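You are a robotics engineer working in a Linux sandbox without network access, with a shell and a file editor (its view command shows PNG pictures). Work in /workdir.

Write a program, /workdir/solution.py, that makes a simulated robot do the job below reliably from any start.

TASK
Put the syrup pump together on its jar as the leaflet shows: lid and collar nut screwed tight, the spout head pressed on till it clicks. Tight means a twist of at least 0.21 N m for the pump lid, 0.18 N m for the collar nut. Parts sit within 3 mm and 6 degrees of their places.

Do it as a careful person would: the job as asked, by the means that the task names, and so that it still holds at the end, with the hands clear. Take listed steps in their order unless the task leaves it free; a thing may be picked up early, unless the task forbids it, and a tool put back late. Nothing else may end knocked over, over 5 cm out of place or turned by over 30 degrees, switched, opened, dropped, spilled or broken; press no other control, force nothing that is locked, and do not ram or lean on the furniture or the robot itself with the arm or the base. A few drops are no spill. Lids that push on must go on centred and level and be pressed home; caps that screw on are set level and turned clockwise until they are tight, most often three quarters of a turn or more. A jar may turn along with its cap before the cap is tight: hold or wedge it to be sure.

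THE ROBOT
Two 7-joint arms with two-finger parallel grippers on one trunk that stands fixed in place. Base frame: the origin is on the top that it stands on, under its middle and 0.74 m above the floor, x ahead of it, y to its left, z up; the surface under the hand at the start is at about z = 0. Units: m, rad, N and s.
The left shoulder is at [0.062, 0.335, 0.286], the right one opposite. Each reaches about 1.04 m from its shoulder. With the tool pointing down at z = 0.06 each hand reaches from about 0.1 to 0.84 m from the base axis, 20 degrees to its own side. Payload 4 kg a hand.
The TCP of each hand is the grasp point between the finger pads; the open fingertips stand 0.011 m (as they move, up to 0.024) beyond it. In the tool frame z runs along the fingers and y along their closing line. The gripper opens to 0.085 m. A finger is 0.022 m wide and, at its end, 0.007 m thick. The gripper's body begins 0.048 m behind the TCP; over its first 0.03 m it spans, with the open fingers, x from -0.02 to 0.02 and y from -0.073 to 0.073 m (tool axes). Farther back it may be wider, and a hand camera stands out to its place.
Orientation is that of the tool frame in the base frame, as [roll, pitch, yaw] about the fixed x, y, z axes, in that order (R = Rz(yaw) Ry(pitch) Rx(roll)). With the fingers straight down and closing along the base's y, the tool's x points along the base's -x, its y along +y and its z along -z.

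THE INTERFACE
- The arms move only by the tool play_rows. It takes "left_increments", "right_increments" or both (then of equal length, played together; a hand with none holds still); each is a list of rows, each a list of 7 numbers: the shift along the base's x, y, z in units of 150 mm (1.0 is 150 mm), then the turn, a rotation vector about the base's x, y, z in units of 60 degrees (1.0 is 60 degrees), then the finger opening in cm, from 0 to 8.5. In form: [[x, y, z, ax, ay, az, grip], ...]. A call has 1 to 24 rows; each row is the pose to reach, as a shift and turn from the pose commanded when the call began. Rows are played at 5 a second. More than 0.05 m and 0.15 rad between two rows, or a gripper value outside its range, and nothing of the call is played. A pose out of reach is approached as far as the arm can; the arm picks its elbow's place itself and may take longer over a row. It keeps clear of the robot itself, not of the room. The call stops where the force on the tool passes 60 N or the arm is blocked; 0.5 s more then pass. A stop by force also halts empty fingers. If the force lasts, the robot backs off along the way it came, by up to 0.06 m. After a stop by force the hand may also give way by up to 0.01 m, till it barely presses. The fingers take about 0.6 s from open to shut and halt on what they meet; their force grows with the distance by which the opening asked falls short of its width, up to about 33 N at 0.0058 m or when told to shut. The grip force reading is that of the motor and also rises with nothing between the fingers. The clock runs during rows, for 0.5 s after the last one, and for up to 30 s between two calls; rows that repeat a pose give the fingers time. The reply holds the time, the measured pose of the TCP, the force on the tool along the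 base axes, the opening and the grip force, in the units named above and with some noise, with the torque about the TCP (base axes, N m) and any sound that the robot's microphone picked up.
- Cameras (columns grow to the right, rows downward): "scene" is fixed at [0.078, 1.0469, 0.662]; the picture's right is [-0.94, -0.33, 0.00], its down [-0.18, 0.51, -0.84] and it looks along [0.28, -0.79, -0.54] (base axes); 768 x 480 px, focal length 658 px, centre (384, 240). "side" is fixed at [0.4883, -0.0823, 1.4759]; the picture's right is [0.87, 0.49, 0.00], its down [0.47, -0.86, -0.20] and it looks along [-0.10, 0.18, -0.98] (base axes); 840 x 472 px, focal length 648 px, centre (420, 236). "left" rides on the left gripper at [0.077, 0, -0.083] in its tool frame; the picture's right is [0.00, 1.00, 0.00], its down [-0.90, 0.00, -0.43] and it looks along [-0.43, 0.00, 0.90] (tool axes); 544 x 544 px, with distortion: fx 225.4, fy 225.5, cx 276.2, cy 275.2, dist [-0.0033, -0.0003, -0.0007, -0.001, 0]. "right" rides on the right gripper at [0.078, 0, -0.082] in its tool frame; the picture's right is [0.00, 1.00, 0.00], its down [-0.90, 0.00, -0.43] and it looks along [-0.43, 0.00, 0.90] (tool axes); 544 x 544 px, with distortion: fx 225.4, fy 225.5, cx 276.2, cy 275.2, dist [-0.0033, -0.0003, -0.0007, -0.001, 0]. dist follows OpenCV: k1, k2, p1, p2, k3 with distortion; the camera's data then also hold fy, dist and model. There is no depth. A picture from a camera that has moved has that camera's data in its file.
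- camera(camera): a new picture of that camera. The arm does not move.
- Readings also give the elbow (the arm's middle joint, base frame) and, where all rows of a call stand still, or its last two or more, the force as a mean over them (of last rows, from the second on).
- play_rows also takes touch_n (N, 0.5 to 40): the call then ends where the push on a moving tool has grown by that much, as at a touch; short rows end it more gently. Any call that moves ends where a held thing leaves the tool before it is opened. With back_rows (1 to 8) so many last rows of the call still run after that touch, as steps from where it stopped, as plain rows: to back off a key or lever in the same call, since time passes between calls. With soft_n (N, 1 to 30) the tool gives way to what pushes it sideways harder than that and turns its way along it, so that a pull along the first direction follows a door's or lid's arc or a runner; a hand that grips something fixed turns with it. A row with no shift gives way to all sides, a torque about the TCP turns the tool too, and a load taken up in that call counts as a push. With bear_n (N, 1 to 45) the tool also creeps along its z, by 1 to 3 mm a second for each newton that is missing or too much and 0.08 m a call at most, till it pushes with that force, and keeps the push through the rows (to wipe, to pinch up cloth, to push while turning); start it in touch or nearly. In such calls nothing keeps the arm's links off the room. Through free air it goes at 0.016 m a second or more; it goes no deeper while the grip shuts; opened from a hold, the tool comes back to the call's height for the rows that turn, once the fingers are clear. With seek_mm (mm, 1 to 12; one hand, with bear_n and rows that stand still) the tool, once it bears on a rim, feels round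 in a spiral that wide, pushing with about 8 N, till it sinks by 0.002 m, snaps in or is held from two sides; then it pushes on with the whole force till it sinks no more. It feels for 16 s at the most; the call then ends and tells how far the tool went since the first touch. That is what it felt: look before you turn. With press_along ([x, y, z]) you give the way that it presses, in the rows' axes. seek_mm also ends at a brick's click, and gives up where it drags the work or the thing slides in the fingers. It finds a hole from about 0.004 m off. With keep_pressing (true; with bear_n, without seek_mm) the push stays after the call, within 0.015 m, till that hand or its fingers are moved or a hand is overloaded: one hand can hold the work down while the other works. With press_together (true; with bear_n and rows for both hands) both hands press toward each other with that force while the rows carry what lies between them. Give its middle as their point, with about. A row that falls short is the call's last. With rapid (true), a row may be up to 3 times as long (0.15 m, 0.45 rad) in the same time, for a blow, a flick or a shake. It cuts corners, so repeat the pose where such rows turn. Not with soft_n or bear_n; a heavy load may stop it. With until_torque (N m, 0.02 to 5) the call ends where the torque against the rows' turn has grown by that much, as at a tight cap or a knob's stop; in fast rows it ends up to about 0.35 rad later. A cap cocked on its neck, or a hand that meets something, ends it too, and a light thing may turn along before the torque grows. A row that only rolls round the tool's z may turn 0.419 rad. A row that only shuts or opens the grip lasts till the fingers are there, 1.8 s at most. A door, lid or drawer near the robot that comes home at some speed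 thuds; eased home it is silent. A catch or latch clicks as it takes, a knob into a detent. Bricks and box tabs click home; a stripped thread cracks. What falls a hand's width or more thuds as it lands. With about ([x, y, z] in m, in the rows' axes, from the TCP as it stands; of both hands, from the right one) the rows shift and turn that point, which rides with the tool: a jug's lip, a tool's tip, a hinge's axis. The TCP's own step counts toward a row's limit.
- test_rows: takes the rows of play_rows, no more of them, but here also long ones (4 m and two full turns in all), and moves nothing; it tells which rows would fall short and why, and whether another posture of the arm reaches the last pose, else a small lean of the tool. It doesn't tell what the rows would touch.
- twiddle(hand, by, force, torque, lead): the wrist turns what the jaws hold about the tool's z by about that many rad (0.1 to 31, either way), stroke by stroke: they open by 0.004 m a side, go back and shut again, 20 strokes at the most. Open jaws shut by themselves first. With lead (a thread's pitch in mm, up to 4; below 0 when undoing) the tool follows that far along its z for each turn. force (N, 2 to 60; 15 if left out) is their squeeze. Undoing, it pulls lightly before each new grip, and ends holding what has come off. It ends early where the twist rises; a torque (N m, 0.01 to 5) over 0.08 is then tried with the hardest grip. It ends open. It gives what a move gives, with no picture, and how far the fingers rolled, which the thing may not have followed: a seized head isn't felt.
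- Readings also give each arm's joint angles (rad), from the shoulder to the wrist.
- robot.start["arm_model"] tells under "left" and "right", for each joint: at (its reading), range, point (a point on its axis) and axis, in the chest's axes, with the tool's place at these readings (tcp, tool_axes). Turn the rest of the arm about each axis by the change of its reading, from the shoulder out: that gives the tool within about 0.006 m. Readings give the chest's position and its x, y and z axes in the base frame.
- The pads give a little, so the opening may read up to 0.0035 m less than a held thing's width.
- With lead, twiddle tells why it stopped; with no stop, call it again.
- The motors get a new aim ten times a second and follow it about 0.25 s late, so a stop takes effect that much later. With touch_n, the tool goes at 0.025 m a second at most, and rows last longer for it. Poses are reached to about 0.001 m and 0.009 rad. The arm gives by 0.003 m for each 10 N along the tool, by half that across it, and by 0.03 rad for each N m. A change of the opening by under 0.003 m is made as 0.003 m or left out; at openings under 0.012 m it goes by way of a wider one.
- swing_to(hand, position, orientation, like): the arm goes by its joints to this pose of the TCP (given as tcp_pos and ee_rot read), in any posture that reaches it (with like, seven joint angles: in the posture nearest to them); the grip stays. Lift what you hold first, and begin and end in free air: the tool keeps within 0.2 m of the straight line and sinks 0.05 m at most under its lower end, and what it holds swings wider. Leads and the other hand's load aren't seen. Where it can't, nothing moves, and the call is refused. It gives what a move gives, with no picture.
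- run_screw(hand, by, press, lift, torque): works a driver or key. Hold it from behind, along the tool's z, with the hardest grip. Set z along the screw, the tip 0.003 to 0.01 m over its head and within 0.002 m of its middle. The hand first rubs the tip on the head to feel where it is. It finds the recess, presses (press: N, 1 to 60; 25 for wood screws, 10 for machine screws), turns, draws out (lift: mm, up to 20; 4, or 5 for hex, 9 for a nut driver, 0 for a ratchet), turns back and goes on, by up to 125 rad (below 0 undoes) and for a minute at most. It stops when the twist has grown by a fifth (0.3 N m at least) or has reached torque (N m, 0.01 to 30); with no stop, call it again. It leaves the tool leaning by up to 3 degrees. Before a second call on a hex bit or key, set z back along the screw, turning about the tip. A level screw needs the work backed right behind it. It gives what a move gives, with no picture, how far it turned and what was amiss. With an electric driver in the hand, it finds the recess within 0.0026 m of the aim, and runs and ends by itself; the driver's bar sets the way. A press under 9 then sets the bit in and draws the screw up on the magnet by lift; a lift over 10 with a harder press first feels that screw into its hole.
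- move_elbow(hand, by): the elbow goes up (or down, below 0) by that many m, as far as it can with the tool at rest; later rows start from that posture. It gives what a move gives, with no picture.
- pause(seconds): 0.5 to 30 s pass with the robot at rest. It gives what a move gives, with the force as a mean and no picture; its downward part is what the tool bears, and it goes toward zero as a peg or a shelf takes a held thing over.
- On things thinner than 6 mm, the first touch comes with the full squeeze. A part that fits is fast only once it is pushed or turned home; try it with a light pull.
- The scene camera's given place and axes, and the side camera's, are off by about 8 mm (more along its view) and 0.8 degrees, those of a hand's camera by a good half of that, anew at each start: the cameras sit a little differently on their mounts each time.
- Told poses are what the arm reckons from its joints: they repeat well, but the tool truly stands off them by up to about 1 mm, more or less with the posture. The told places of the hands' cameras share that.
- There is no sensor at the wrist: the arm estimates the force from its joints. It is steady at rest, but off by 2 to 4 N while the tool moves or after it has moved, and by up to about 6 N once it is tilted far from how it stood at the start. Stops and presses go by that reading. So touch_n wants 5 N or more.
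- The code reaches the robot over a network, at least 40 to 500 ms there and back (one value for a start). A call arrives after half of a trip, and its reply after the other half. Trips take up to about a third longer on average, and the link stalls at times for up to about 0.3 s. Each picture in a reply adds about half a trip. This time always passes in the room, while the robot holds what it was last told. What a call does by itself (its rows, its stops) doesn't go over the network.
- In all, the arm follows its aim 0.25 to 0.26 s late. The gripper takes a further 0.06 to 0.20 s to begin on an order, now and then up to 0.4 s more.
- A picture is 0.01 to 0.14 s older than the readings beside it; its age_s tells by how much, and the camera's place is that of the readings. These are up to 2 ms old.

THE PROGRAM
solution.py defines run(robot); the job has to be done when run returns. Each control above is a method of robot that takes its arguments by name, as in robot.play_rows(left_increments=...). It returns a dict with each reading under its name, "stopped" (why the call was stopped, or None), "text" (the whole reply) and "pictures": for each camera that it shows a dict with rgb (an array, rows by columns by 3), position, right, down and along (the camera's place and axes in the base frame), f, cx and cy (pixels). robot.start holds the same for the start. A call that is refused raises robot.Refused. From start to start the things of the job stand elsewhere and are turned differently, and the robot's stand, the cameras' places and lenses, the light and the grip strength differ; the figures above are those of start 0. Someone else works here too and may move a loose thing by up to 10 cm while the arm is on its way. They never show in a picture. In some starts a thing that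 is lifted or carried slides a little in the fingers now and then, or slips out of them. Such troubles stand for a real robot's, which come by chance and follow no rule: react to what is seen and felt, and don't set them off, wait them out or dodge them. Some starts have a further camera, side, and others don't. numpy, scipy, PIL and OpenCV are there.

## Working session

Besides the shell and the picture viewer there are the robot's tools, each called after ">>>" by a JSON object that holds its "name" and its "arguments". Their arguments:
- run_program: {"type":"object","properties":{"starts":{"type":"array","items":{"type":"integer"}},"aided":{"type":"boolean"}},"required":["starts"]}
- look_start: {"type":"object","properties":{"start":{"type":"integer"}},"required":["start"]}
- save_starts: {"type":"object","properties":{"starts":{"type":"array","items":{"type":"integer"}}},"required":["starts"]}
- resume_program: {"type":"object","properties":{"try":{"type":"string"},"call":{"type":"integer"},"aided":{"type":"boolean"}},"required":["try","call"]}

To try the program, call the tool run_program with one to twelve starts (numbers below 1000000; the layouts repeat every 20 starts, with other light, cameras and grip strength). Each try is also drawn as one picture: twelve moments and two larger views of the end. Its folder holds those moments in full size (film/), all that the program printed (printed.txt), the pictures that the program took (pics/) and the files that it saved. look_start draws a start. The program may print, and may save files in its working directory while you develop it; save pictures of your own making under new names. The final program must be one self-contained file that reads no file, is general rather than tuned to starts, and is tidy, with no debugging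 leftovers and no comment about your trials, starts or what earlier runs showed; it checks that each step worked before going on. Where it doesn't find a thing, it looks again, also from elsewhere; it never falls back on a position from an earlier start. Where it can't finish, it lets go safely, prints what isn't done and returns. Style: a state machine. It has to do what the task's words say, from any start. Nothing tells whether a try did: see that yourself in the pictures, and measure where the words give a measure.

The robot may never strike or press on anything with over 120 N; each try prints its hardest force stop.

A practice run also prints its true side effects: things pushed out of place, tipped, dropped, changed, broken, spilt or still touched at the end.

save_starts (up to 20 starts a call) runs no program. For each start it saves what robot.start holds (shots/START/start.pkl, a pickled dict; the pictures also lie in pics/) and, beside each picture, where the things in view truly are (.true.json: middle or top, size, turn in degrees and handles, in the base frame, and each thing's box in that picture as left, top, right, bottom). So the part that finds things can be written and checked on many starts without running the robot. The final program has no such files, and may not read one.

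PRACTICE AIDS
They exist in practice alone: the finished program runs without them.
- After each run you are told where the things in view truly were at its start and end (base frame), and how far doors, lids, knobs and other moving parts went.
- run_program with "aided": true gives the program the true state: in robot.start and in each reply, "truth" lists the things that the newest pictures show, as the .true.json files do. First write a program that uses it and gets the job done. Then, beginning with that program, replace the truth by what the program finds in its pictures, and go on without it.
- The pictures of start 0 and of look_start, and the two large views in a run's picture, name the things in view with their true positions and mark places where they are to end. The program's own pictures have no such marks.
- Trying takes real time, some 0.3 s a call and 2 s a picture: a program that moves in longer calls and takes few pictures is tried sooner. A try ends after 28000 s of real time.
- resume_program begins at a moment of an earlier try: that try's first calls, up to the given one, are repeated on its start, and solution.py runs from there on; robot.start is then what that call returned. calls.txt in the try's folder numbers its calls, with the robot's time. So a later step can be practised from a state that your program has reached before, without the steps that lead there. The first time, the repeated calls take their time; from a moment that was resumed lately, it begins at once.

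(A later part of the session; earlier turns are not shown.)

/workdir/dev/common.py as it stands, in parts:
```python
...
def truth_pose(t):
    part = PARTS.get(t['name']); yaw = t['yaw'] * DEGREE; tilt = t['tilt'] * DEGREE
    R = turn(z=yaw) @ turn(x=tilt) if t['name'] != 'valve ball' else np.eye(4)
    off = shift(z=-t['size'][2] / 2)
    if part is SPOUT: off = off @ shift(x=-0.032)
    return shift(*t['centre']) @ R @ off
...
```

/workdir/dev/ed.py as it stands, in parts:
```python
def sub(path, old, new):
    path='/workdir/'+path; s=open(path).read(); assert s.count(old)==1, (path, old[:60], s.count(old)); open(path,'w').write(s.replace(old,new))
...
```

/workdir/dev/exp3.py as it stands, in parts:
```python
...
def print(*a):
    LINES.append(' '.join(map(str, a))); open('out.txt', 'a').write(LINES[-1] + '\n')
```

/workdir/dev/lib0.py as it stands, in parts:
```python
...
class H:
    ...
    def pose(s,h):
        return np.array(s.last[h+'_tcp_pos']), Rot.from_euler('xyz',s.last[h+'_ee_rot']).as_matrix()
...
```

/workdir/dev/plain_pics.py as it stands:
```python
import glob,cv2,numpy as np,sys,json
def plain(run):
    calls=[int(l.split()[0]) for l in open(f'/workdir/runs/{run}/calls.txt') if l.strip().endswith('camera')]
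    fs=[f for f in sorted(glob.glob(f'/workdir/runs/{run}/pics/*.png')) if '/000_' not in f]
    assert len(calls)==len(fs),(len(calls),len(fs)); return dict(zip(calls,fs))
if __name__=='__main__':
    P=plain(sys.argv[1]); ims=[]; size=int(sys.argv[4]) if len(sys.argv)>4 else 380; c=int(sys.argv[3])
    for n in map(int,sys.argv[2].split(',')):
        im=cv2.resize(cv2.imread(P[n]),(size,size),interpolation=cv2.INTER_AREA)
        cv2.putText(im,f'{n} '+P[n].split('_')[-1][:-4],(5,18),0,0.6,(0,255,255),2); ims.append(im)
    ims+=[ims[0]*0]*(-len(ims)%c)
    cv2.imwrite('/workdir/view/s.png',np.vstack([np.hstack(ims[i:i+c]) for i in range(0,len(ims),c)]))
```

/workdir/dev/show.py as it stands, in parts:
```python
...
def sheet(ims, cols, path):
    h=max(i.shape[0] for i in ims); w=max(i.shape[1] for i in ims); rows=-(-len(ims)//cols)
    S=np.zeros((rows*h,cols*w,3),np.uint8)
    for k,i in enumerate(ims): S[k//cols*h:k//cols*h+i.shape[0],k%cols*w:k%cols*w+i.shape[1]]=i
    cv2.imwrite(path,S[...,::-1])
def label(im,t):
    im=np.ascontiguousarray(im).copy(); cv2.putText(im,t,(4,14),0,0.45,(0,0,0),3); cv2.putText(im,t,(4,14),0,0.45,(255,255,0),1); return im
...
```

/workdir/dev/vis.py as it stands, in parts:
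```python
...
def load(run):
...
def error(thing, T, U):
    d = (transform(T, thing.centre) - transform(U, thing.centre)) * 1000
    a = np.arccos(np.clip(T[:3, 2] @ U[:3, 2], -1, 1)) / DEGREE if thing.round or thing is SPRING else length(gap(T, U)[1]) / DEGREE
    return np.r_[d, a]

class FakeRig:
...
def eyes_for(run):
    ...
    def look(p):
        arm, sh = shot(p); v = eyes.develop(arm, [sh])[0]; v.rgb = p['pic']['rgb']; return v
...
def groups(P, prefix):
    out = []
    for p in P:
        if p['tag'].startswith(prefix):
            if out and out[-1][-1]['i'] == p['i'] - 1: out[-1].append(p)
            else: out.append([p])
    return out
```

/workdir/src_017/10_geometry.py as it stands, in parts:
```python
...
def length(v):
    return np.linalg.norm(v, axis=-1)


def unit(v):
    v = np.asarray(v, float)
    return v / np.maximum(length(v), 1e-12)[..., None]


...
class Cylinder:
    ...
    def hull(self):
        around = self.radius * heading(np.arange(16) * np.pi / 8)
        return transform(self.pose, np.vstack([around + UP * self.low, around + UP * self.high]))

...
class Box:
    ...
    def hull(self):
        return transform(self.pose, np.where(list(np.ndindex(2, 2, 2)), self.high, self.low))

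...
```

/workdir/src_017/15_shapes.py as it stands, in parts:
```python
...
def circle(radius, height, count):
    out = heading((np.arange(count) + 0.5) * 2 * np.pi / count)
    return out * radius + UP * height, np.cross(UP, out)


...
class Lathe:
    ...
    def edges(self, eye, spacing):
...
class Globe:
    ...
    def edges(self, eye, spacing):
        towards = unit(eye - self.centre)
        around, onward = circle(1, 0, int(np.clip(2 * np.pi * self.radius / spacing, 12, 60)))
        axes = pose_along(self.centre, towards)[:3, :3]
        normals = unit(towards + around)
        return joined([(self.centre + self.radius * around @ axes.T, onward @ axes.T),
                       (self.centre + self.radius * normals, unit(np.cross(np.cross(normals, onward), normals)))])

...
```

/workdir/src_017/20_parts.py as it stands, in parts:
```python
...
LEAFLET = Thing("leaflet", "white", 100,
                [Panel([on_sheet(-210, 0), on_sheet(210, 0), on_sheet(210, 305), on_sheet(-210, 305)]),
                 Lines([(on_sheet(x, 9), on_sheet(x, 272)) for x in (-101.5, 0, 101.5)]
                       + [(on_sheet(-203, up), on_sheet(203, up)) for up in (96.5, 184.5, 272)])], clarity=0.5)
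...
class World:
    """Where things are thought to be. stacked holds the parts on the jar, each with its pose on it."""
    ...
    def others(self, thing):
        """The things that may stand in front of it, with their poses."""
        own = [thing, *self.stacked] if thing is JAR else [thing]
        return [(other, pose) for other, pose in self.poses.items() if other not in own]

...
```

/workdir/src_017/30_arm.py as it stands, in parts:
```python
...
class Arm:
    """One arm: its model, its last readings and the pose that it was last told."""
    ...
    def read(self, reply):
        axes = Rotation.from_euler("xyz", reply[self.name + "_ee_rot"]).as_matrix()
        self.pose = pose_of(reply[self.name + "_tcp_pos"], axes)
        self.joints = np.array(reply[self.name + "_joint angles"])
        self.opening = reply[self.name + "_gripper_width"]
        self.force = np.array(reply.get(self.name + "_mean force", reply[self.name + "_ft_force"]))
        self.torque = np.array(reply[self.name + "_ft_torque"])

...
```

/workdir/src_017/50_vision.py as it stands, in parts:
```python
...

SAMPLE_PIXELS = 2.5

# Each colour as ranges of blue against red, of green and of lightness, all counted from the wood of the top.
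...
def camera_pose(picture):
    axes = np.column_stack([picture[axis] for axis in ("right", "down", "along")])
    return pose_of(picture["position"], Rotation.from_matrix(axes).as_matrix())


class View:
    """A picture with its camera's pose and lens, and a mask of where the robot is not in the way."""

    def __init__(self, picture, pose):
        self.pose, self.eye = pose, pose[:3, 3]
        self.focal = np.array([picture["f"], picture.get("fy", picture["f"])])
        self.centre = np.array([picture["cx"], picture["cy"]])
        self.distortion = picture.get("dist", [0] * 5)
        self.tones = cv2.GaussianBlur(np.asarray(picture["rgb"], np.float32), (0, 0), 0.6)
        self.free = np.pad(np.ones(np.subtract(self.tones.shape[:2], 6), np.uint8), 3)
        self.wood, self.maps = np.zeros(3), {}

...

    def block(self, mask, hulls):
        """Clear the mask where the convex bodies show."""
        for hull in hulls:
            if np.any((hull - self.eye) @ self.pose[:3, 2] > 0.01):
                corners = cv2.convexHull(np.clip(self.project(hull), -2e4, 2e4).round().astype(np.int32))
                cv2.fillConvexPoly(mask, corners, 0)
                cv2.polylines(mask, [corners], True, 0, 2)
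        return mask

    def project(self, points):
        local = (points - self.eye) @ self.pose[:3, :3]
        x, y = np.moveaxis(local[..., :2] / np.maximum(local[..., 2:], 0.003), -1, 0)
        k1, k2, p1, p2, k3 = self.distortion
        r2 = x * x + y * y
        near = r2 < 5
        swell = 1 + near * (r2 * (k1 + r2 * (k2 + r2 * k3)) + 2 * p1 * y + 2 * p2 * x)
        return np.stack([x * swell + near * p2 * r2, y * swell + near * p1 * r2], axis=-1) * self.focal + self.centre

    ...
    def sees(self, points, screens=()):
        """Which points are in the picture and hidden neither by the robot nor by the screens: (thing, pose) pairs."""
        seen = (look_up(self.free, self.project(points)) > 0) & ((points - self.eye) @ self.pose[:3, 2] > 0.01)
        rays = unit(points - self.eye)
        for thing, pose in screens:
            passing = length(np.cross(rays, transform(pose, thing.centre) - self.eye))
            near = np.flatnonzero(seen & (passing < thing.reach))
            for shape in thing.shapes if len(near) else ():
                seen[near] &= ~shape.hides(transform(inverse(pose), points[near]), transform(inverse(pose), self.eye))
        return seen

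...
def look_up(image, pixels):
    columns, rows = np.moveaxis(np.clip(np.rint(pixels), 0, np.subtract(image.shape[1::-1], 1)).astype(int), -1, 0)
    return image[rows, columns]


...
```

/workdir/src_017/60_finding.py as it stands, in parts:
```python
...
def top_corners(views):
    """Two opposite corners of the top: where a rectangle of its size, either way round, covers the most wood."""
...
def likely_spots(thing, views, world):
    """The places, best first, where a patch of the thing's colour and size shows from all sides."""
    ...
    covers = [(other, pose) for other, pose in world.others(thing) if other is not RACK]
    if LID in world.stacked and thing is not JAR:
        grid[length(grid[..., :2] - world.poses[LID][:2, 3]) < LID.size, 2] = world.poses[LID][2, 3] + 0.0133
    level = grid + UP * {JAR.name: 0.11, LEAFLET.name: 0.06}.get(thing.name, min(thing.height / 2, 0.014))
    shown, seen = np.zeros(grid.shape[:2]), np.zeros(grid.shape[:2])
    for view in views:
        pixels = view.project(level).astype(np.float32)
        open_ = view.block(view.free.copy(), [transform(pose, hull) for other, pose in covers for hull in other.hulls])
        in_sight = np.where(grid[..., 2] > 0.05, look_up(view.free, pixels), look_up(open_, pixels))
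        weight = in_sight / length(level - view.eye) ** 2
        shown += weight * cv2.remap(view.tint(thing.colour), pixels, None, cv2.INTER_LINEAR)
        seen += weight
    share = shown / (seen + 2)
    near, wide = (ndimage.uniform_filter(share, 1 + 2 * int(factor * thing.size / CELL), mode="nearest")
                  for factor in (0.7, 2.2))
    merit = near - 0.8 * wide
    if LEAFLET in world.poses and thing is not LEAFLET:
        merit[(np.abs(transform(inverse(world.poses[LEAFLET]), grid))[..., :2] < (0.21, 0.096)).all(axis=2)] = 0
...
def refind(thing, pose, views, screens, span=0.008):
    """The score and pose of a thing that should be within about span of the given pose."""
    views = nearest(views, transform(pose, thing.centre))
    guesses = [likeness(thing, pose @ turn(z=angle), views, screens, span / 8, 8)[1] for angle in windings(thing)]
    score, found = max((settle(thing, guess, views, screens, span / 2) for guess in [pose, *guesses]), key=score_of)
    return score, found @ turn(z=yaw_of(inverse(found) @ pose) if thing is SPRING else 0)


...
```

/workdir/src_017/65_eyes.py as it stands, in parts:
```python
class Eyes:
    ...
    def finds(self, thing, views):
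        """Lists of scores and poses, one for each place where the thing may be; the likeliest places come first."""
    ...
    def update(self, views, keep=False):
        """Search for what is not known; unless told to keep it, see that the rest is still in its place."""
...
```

View /workdir/view/s.png

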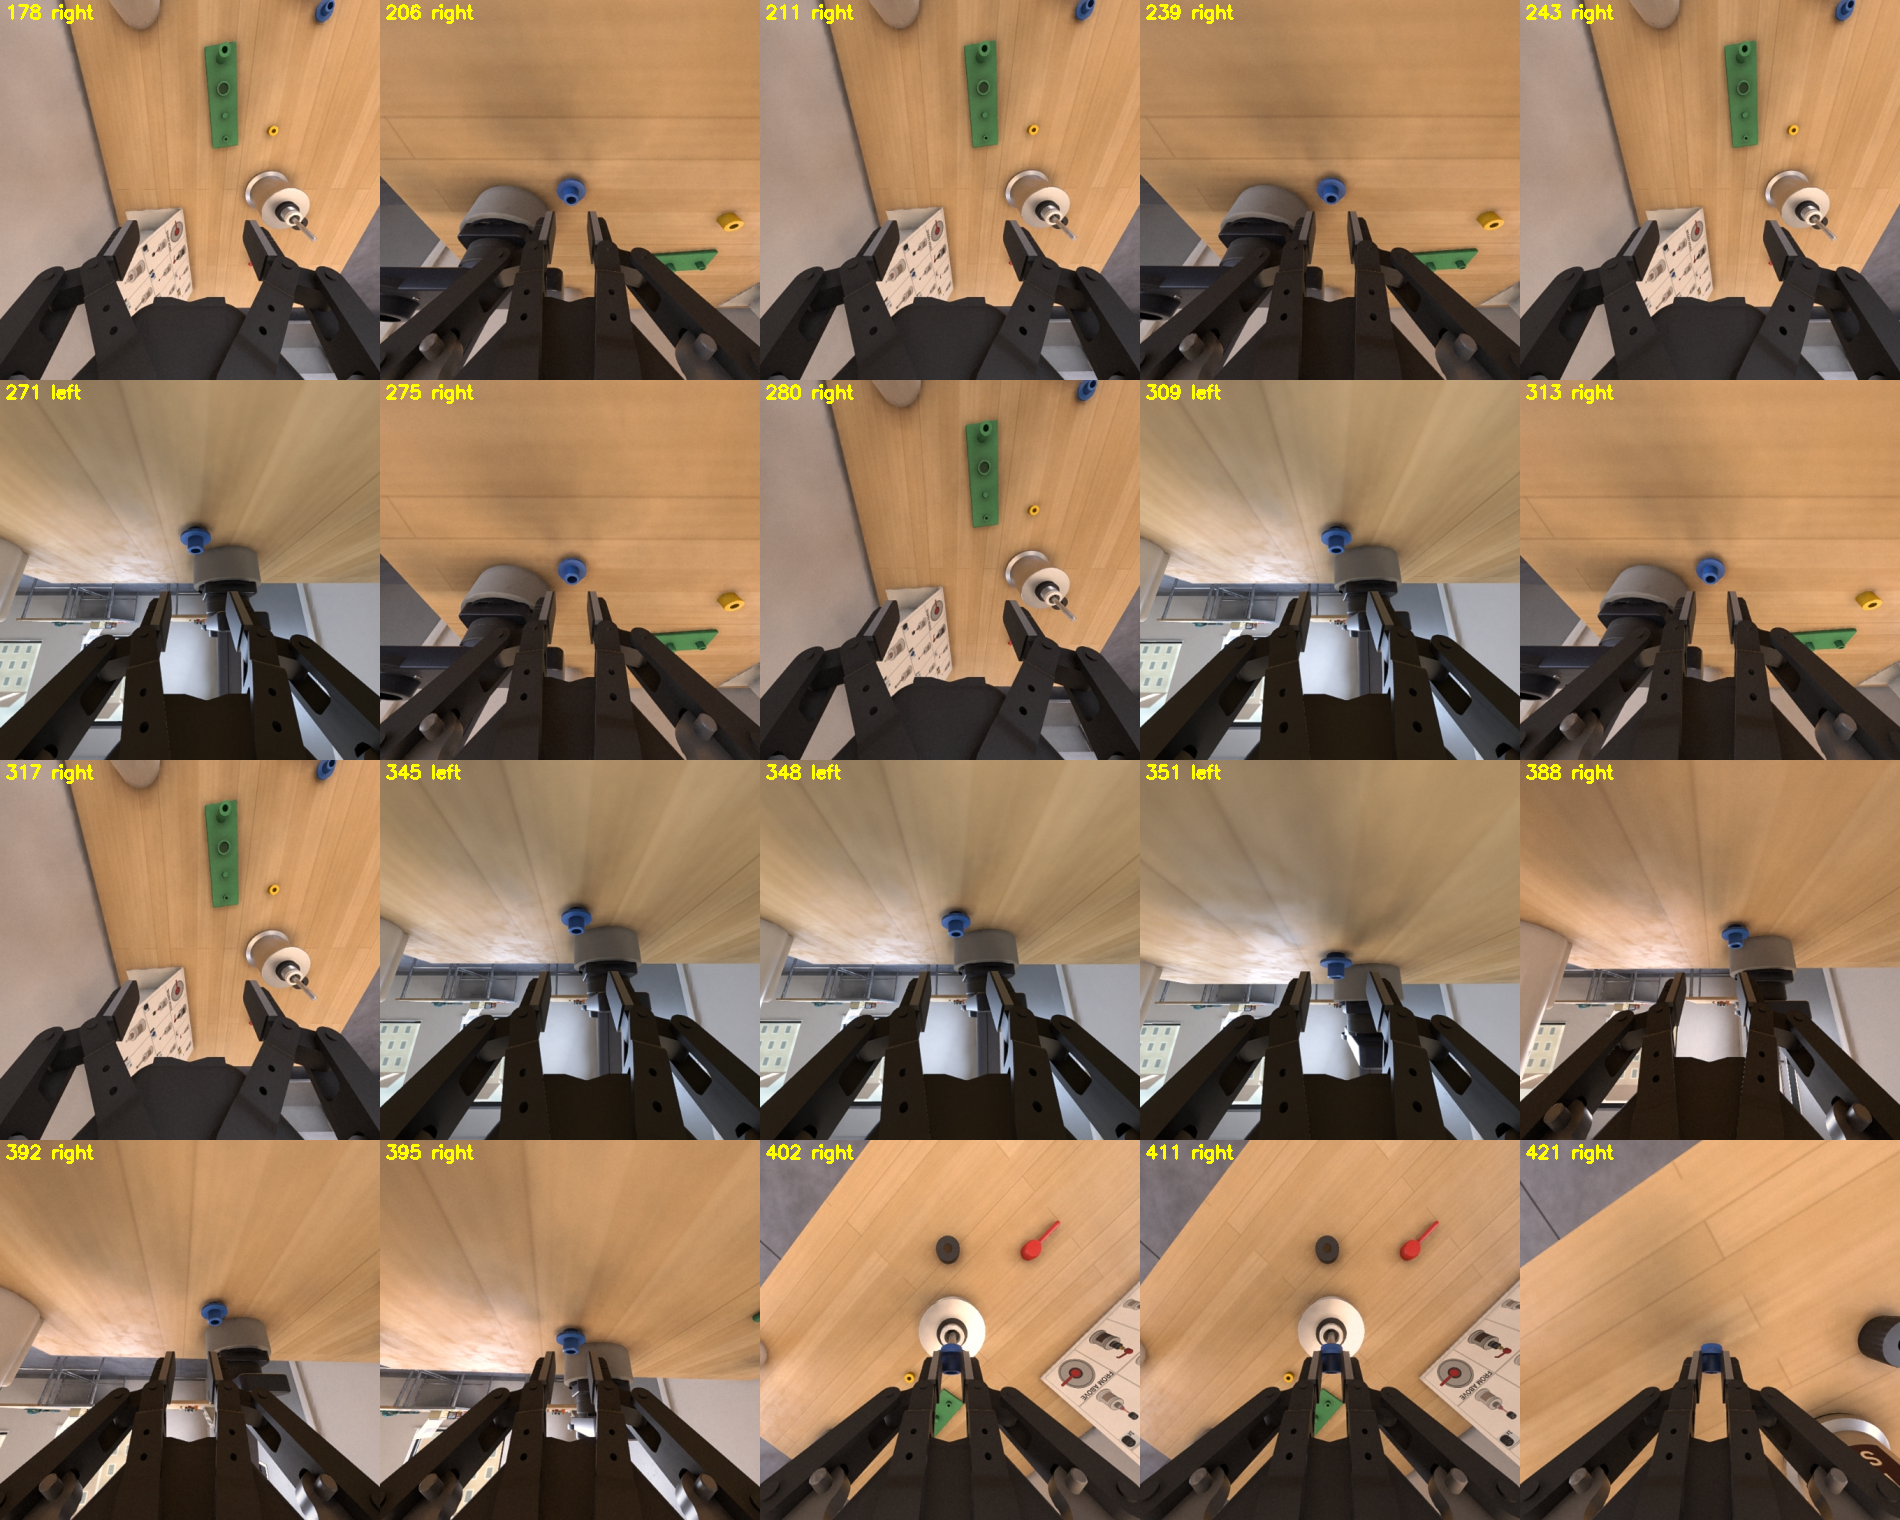

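```bash
cd /workdir; export OMP_NUM_THREADS=1; cat > /tmp/dbg.py <<'EOF'
exec(open('/workdir/dev/vis.py').read())
import json
from plain_pics import plain
P=plain('017_start122'); st=pickle.load(open('shots/2/start.pkl','rb')); W=World([Arm(n,st) for n in ('left','right')])
ims=[]
for n in (174,206,271,275,309,345,351,388,392,395):
    pic=json.load(open(P[n][:-3]+'json')); pic['rgb']=cv2.imread(P[n])[...,::-1]
    v=View(pic,camera_pose(pic)); im=pic['rgb'].copy()
    for k,post in enumerate(W.posts):
        m=v.block(np.ones((544,544),np.uint8),[post.hull()])
        im[m==0]=0.6*im[m==0]+0.4*np.array([(255,0,0),(255,0,0),(0,255,0),(255,255,0),(255,0,255)][k])
    ims.append(label(cv2.resize(im,(380,380)),str(n)))
sheet(ims,5,'view/s.png')
EOF
python3 /tmp/dbg.py
```

```text
(no output)
```

View /workdir/view/s.png

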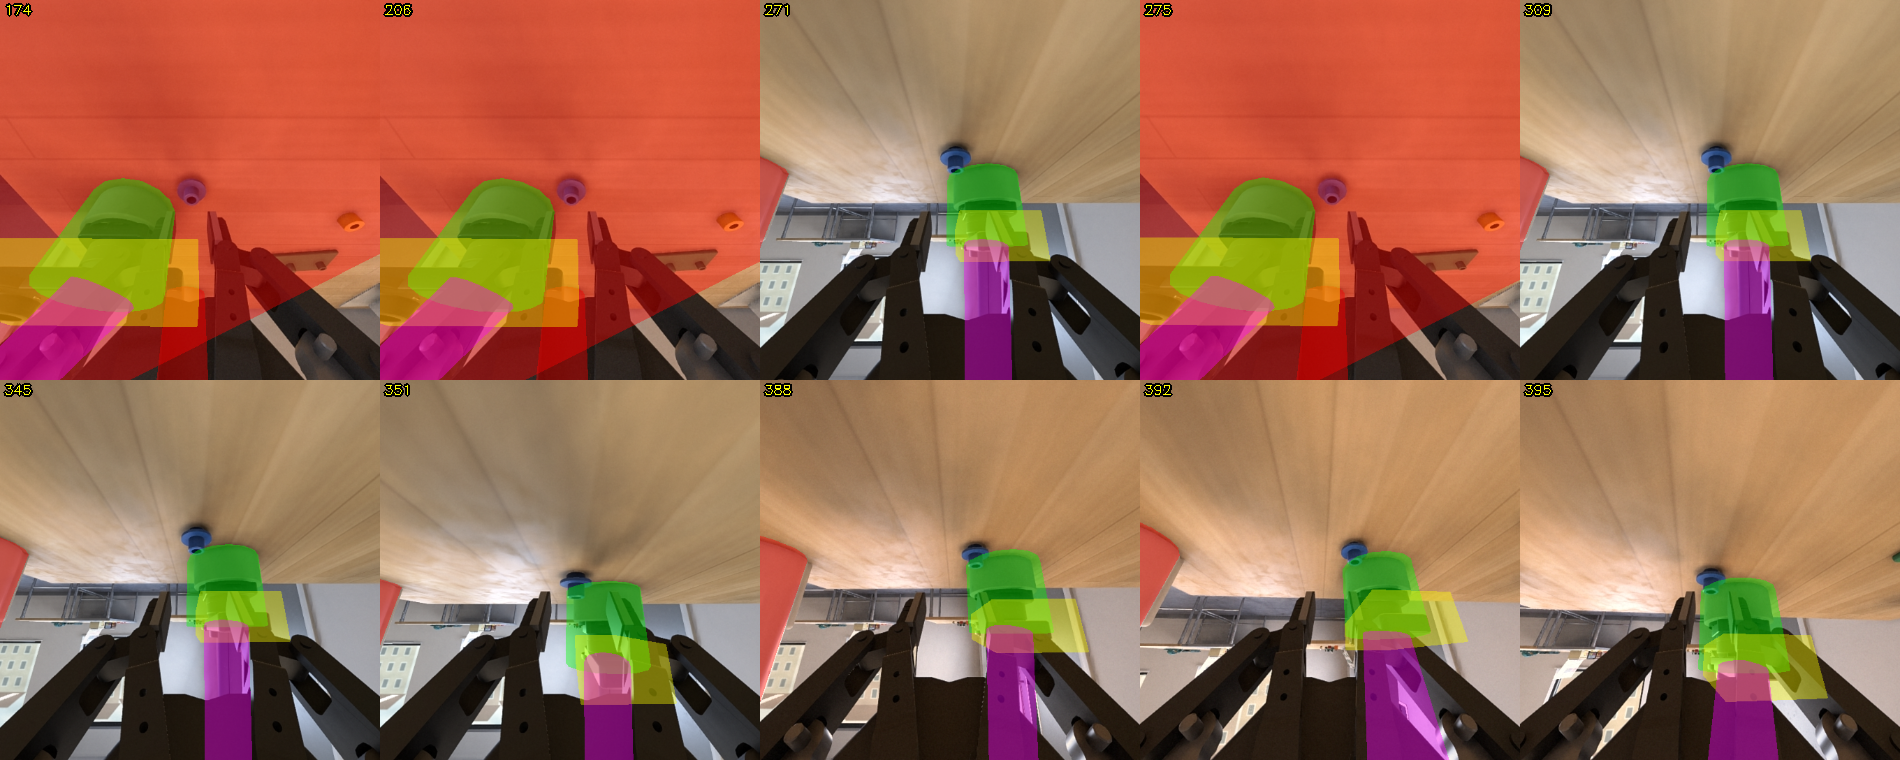

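```bash
cd /workdir; export OMP_NUM_THREADS=1; python3 - <<'EOF'
exec(open('dev/ed.py').read())
p='src/50_vision.py'
sub(p,'''    """A picture with its camera's pose and lens, and a mask of where the robot is not in the way."""
''','''    """A picture with its camera's pose and lens. free tells for each pixel how far off the robot gets in the way."""
''')
sub(p,"np.pad(np.ones(np.subtract(self.tones.shape[:2], 6), np.uint8), 3)","np.pad(np.full(np.subtract(self.tones.shape[:2], 6), np.inf, np.float32), 3)")
block(p,'    def block(','    def project(','''    def block(self, free, hulls):
        """Shorten the free distances where the convex bodies show; what is behind the camera is cut off them."""
        layer = np.full_like(free, np.inf)
        for distance, hull in sorted(((length(hull - self.eye).min(), hull) for hull in hulls), key=score_of)[::-1]:
            depth = (hull - self.eye) @ self.pose[:3, 2] - NEAR
            front = depth > 0
            if front.any():
                share = depth[front, None] / (depth[front, None] - depth[~front])
                cuts = hull[front, None] + share[..., None] * (hull[~front] - hull[front, None])
                pixels = self.project(np.vstack([hull[front], cuts.reshape(-1, 3)]))
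                corners = cv2.convexHull(np.clip(pixels, -3e4, 3e4).round().astype(np.int32))
                cv2.fillConvexPoly(layer, corners, float(distance))
                cv2.polylines(layer, [corners], True, float(distance), 2)
        return np.minimum(free, layer, out=free)

''')
sub(p,'''        seen = (look_up(self.free, self.project(points)) > 0) & ((points - self.eye) @ self.pose[:3, 2] > 0.01)
        rays = unit(points - self.eye)
''','''        rays, distances = unit(points - self.eye), length(points - self.eye)
        seen = (look_up(self.free, self.project(points)) > distances) & (rays @ self.pose[:3, 2] * distances > NEAR)
''')
sub(p,'SAMPLE_PIXELS = 2.5\n','SAMPLE_PIXELS, NEAR = 2.5, 0.01\n')
sub('src/60_finding.py','''        in_sight = np.where(grid[..., 2] > 0.05, look_up(view.free, pixels), look_up(open_, pixels))
''','''        in_sight = np.isinf(np.where(grid[..., 2] > 0.05, look_up(view.free, pixels), look_up(open_, pixels)))
''')
EOF
sed -i 's/m=v.block(np.ones((544,544),np.uint8),\[post.hull()\])/m=np.isinf(v.block(np.full((544,544),np.inf,np.float32),[post.hull()])); print(n,k,round(length(post.hull()-v.eye).min(),3),round(length(v.eye-(0.081,0.048,0.013)),3)) if k==2 else 0/' /tmp/dbg.py; python3 /tmp/dbg.py; cat dev/t_survey2.py; cat dev/t_att.py; grep -n "free" dev/t_held*.py dev/t_why.py dev/t_slide.py | head
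```

```text
174 2 0.135 0.176
206 2 0.134 0.176
271 2 0.189 0.182
275 2 0.134 0.176
309 2 0.19 0.183
345 2 0.19 0.182
351 2 0.203 0.171
388 2 0.195 0.18
392 2 0.19 0.189
395 2 0.181 0.163
exec(open('/workdir/dev/vis.py').read())
runs = sorted(os.path.basename(d) for a in sys.argv[2:] for d in glob.glob(f'/workdir/runs/{a}*'))
for run in runs[int(sys.argv[1])::2]:
    P,eyes,look=eyes_for(run); d0=eyes.finds; seen={}
    def finds(th,V):
        for L in d0(th,V): seen.setdefault(th,[]).append(max([eyes.discount(th,f,0.06)[0] for f in L],default=0)); yield L
    eyes.finds=finds
    for gi,S in enumerate(groups(P,'survey')[:int(os.environ.get('NS',6))]):
        V=[look(p) for p in S]; TT={}; seen.clear()
        for p in S: TT.update(p['T'])
        W=eyes.world
        if gi: set_world(W,S[0])
        t0=time.time(); eyes.update(V); out=[]
        for th in THINGS:
            if th in W.stacked: continue
            sc=max(seen.get(th,[0])); nm=th.name.split()[-1][:4]
            if th not in W.poses:
                out.append(f'{nm} {sc:.2f} MISSING'+('(unseen)' if th.name not in TT else f"(hunch {min([1000*length(h-TT[th.name]['centre']) for h in eyes.hunches],default=-1):.0f})")); continue
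            T=W.poses[th]; e=np.zeros(4)
            if th.name in TT:
                U=true_pose(dict(T=TT),th.name); e=error(th,T,U)
                if TT[th.name]['tilt'] and th is not BALL: e[:3]=1000*(transform(T,UP*th.height/2)-transform(U,UP*th.height/2)); e[3]=min(abs(lean_of(T)/DEGREE-TT[th.name]['tilt']),abs(180-lean_of(T)/DEGREE-TT[th.name]['tilt']))
            if th is RACK or th is JAR or th is BALL: e[3]=0
            if length(e[:3])>4+8*(th is LEAFLET) or e[3]>7: out.append(f"{nm} {sc:.2f} BAD{e.round()} lean {lean_of(T)/DEGREE:.0f}")
            elif sc<0.8: out.append(f'{nm} {sc:.2f}')
        print(run[4:],gi,round(time.time()-t0),' '.join(out),flush=True)
exec(open('/workdir/dev/vis.py').read())
n=0; tm=Counter(); E={}
for run in sorted(os.path.basename(d) for a in sys.argv[2:] for d in glob.glob(f'/workdir/runs/{a}*'))[int(sys.argv[1])::2]:
    P,eyes,look=eyes_for(run); W=eyes.world
    for G in groups(P,'approach'):
        p=G[0]; set_world(W,p); name=p['tag'].partition(' ')[2]; th=PARTS[name]
        if th in W.stacked or name not in p['T'] or th not in W.poses or W.poses[th][2,3]>0.1: continue
        t=p['T'][name]; V=[look(p)]; mid=lambda T: (transform(T,(0.032*(th is SPOUT),0,t['size'][2]/2))-t['centre'])*1000
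        if length(mid(W.poses[th]))>15: continue
        n+=1; t0=time.time(); before=W.poses[th]; r=eyes.lies_otherwise(th,V); tm[name]=max(tm[name],round(time.time()-t0,1))
        if r: print(run,p['n'],name,'SWITCH truth',t['tilt'],'was',round(lean_of(before)/DEGREE),'now',round(lean_of(W.poses[th])/DEGREE),mid(W.poses[th])); continue
        for q in G[:2]:
            if q is not p: V.append(look(q))
            sc,T=eyes.refind(th,V); W.put(th,T)
            if not eyes.is_there(th,T,V): print(run,p['n'],name,'NOT THERE',mid(T))
        a=min(abs(lean_of(T)/DEGREE-t['tilt']),abs(180-lean_of(T)/DEGREE-t['tilt']))*(th is not BALL); E.setdefault(name,[]).append(np.r_[np.abs(mid(T)),a])
        if length(mid(T))>2.5 or a>2.5: print(run,p['n'],name,'truth',t['tilt'],'fit',round(lean_of(T)/DEGREE,1),mid(T))
print(n,dict(tm)); [print(k,np.mean(v,0)) for k,v in E.items()]
dev/t_held.py:12:            ways = freedom([0.0007 * x, 0.0003 * y, 0.0007 * z, 0.003 * looseness * UP], [0.003 * x, 0.04 * looseness * y, 0.003 * z, 0.03 * expected[:3, 2]])
dev/t_why.py:8:    sh=lambda T: fit(M.shapes,T,nearest(V,transform(T,th.centre)),freedom(0.0003*np.eye(3)),None,scr,(2,))[1]
```

View /workdir/view/s.png

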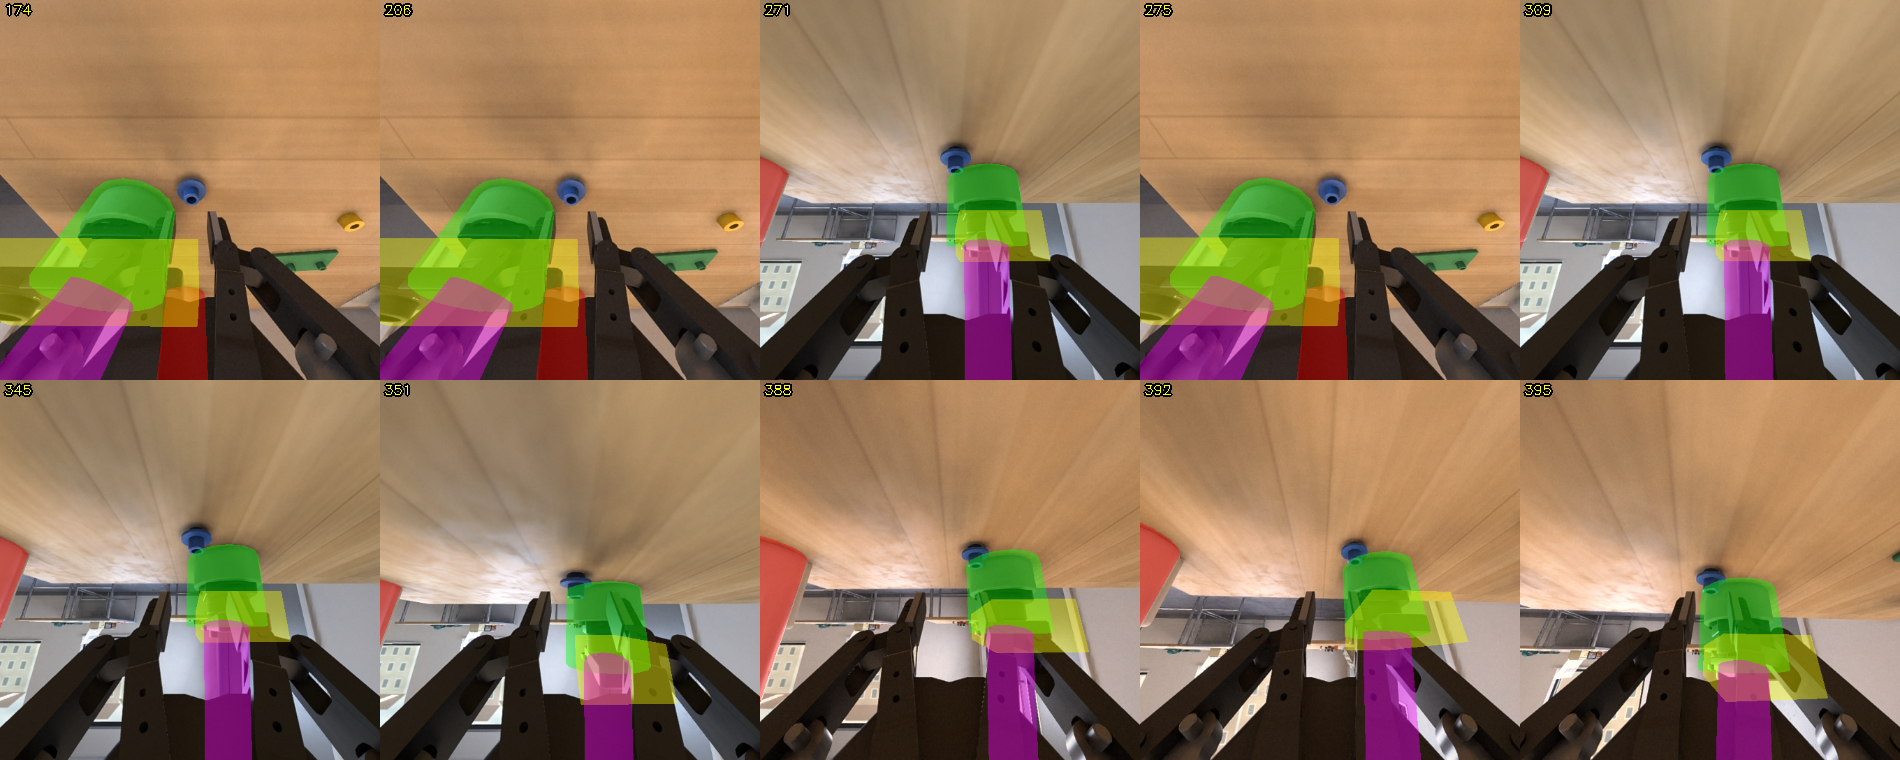

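```bash
cd /workdir; export OMP_NUM_THREADS=1; (NS=3 python3 dev/t_survey2.py 0 015 016 > /tmp/s0.txt 2>&1 &); NS=3 timeout 570 python3 dev/t_survey2.py 1 015 016 > /tmp/s1.txt 2>&1; cat /tmp/s0.txt /tmp/s1.txt
```

```text
start84 0 18 ball 0.77
start84 1 13 ball 0.73
start84 2 8 
start86 0 15 ball 0.92 BAD[ 1. -4.  0.  0.] lean 0
start86 1 8 ball 0.90 BAD[ 1. -4.  0.  0.] lean 0
start86 2 9 
start88 0 19 spri 0.79
start88 1 10 
start88 2 9 
start90 0 19 
start90 1 14 spri 0.59 MISSING(hunch 1)
start90 2 15 spri 0.53 MISSING(hunch 2)
start93 0 15 
start93 1 9 
start93 2 9 bush 0.69
start95 0 17 ball 0.74
start95 1 9 
start95 2 9 head 0.95 BAD[-1.  1.  6.  0.] lean 90
start100 0 18 leaf 0.45 MISSING(hunch -1)
start100 1 14 
start100 2 8 
start102 0 15 
start102 1 10 
start102 2 8 
start104 0 17 
start104 1 10 
start104 2 9 
start106 0 16 
start106 1 11 
start106 2 9 
start108 0 22 spri 0.80
start108 1 9 
start108 2 10 
start110 0 16 
start110 1 9 
start110 2 9 bush 0.90 BAD[-0.  2.  4.  2.] lean 120
start85 0 16 
start85 1 10 
start85 2 7 
start87 0 19 
start87 1 8 
start87 2 12 nut 0.98 BAD[ 2. -1. -5.  0.] lean 26 head 0.80
start89 0 16 
start89 1 12 
start89 2 8 lid 0.95 BAD[284. 404.  22.  67.] lean 107
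start92 0 14 
start92 1 10 
start92 2 8 
start94 0 15 
start94 1 7 
start94 2 8 
start98 0 21 spri 0.88 BAD[ 3.  2. -1.  0.] lean 0 ball 0.78
start98 1 14 spri 0.86 BAD[ 4.  3. -1.  0.] lean 0
start98 2 9 
start101 0 15 
start101 1 10 
start101 2 10 barr 1.00 BAD[-3. -1.  5.  1.] lean 86
start103 0 20 
start103 1 17 
start103 2 23 
start105 0 19 
start105 1 11 
start105 2 11 plun 1.11 BAD[-3.  3.  0.  0.] lean 0
start107 0 21 
start107 1 15 ball 0.76
start107 2 11 
start109 0 16 
start109 1 12 
start109 2 8 
start111 0 20 spri 0.79
start111 1 16 spri 0.76
start111 2 26 spri 0.79
```

```bash
cd /workdir; export OMP_NUM_THREADS=1; cat dev/t_why.py; sed -n 41,80p dev/vis.py; grep -A14 -m3 "survey" runs/015_start89/out.txt | grep -i "lid\|survey" | head; grep -n "survey\|search\|MISSING" runs/016_start100/out.txt | head -8
```

```text
exec(open('/workdir/dev/vis.py').read())
ims=[]
for spec in sys.argv[1:]:
    run,name,gi=spec.split(':'); th=[t for t in THINGS if name in t.name][0]
    P,eyes,look=eyes_for(run); W=eyes.world; S=groups(P,'survey')[int(gi)]; V=[look(p) for p in S]; TT={}
    for p in P[S[0]['i']:][::-1]: TT.update(p['T'])
    set_world(W,P[min(S[-1]['i']+1,len(P)-1)]); U=true_pose(dict(T=TT),th.name); C=transform(U,th.centre); scr=W.others(th); M=eyes.model(th)
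    sh=lambda T: fit(M.shapes,T,nearest(V,transform(T,th.centre)),freedom(0.0003*np.eye(3)),None,scr,(2,))[1]
    s,T=refind(M,U,V,scr); print(spec,'true',C,TT[th.name]['tilt'],f'{s:.2f} m{sh(T):.2f}')
    ims+=[overlay(v,M.shapes,T,300,'truth',pad=1.8,screens=scr) for v in nearest(V,C)[:2]]
    for spot in islice(likely_spots(th,V,W),4):
        s,T=max(examine(M,spot,V,scr),key=score_of,default=(0,None)); print('   ',spot,f'{s:.2f}',*(() if not s else (f'm{sh(T):.2f} lean {lean_of(T)/DEGREE:.0f}',error(th,T,U).round(),W.has_room_for(th,T))))
        ims.append(overlay(nearest(V,spot,scr)[0],M.shapes,T if s else pose_of(spot),300,f'{s:.2f}',pad=1.8,screens=scr))
    while len(ims)%6: ims.append(ims[-1]*0)
sheet(ims,6,'/workdir/view/s.png')
    return T
_WOOD = {}
def full_view(p, P):
    v = view_of(p); k = p['run'], p['cam']
    if k not in _WOOD: _WOOD[k] = wood_shade([view_of(q) for q in P if q['cam'] == p['cam'] and (q['tag'].startswith('survey') or q['tag'] == '')])
    v.wood = _WOOD[k]; return v
def error(thing, T, U):
    d = (transform(T, thing.centre) - transform(U, thing.centre)) * 1000
    a = np.arccos(np.clip(T[:3, 2] @ U[:3, 2], -1, 1)) / DEGREE if thing.round or thing is SPRING else length(gap(T, U)[1]) / DEGREE
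    return np.r_[d, a]

class FakeRig:
    def __init__(s, run):
        st = pickle.load(open(f'/workdir/runs/{run}/log.pkl', 'rb'))[0]['reply']
        s.robot = type('R', (), dict(start=st))(); s.arms = [Arm(n, st) for n in ('left', 'right')]
    def picture(s, arm): return s.p['pic']
    def other(s, arm): return s.arms[arm is s.arms[0]]
def eyes_for(run):
    P = load(run); rig = FakeRig(run); world = World(rig.arms); eyes = Eyes(rig, world)
    for a in rig.arms: eyes.mounts[a] = MOUNT[run, a.name]
    def shot(p):
        for a in rig.arms: a.read(p['last'])
        rig.p = p; arm = rig.arms[p['cam'] == 'right']; return arm, eyes.shoot(arm)
    def look(p):
        arm, sh = shot(p); v = eyes.develop(arm, [sh])[0]; v.rgb = p['pic']['rgb']; return v
    for a in rig.arms: eyes.develop(a, [shot(p)[1] for p in P if p['cam'] == a.name and (p['tag'].startswith('survey') or p['tag'] == '')][:4])
    return P, eyes, look

def set_world(W, p):
    w = p['world']; W.poses = {PARTS[n]: T.copy() for n, T in w['poses'].items()}; W.stacked = {PARTS[n]: T for n, T in w['stacked'].items()}; W.top = w['top']
    if LEAFLET in W.poses and W.top is not None: W.place_wall()
def groups(P, prefix):
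    out = []
    for p in P:
        if p['tag'].startswith(prefix):
            if out and out[-1][-1]['i'] == p['i'] - 1: out[-1].append(p)
            else: out.append([p])
    return out
#0 t=0 survey pump lid
      on pump pump lid 0.24 off [-2.7 -2.5 -2.9] lean 6.4 yaw -0.7 err [ -29.5 -222.5  107.4] 6.4deg
       pump lid [408.9 307.1   0.5] err [-2.1  0.3  0. ] 0.7deg
#43 t=83 survey pump lid
      on pump pump lid 0.22 off [ 0.8 -2.9 -1.1] lean 3.2 yaw 0.1 err [  -9.7 -117.1  103.3] 9.1deg
       pump lid [665.  622.2  56.3] err [279.7 409.5  31.5] 102.8deg
#74 t=161 survey pump lid
      on pump pump lid 0.25 off [-2.5 -2.3 -2.3] lean 5.3 yaw -0.6 err [ -11.7 -117.   102. ] 10.1deg
       pump lid [660.7 618.7  56.3] err [275.4 405.9  31.4] 102.8deg
1:#0 t=0 survey pump lid
5:       leaflet MISSING no truth
16:#26 t=55 search pump lid
37:#57 t=145 survey pump lid
105:#158 t=365 survey pump barrel
168:#248 t=540 survey pump spring
180:       pump spring MISSING no truth
184:#275 t=598 search pump spring
```

```bash
cd /workdir; export OMP_NUM_THREADS=1; cat > /tmp/dbg.py <<'EOF'
exec(open('/workdir/dev/vis.py').read())
run='016_start100'; P,eyes,look=eyes_for(run); W=eyes.world; S=groups(P,'survey')[0]; V=[look(p) for p in S]
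W.top=top_corners(V); print(W.top)
eyes.update(V)
U=truth_pose(dict(name='leaflet',centre=[0.645,0.49,0.133],size=[0.42,0.193,0.265],yaw=-91,tilt=0)); scr=W.others(LEAFLET)
s,T=refind(LEAFLET,U,V,scr); print('truth',s,error(LEAFLET,T,U))
print([np.round(x,2) for x in islice(likely_spots(LEAFLET,V,W),5)])
for L in eyes.finds(LEAFLET,V): print([(round(s,2),error(LEAFLET,T,U).round()) for s,T in L])
ims=[]
for v in V:
    im=v.rgb.copy(); im[~np.isinf(v.free)]//=2
    for q in v.edges(LEAFLET.shapes,U)[1]: cv2.circle(im,tuple(int(x) for x in q),1,(0,255,255),-1)
    ims.append(cv2.resize(im,(400,400)))
sheet(ims,4,'view/s.png')
EOF
python3 /tmp/dbg.py; grep -h "leaflet" runs/016_start100/out.txt | head -3
```

```text
[[-0.09 -0.44]
 [ 0.79  0.81]]
truth 1.0947797305068268 [ 0.74  0.76 -1.27  0.24]
[array([0.32, 0.61, 0.  ]), array([0.66, 0.37, 0.  ]), array([ 0.75, -0.15,  0.  ]), array([-0.06, -0.2 ,  0.  ]), array([-0.06,  0.17,  0.  ])]
[]
[(np.float64(0.54), array([ 83., 257.,  -1.,  46.]))]
[]
[]
[]
[]
[]
[]
[]
       leaflet MISSING no truth
       leaflet [646.7 490.   -0.9] err [ 1.7 -0.1 -1.4] 0.1deg
       leaflet [645.7 491.   -0.8] err [ 0.7  0.9 -1.3] 0.2deg
```

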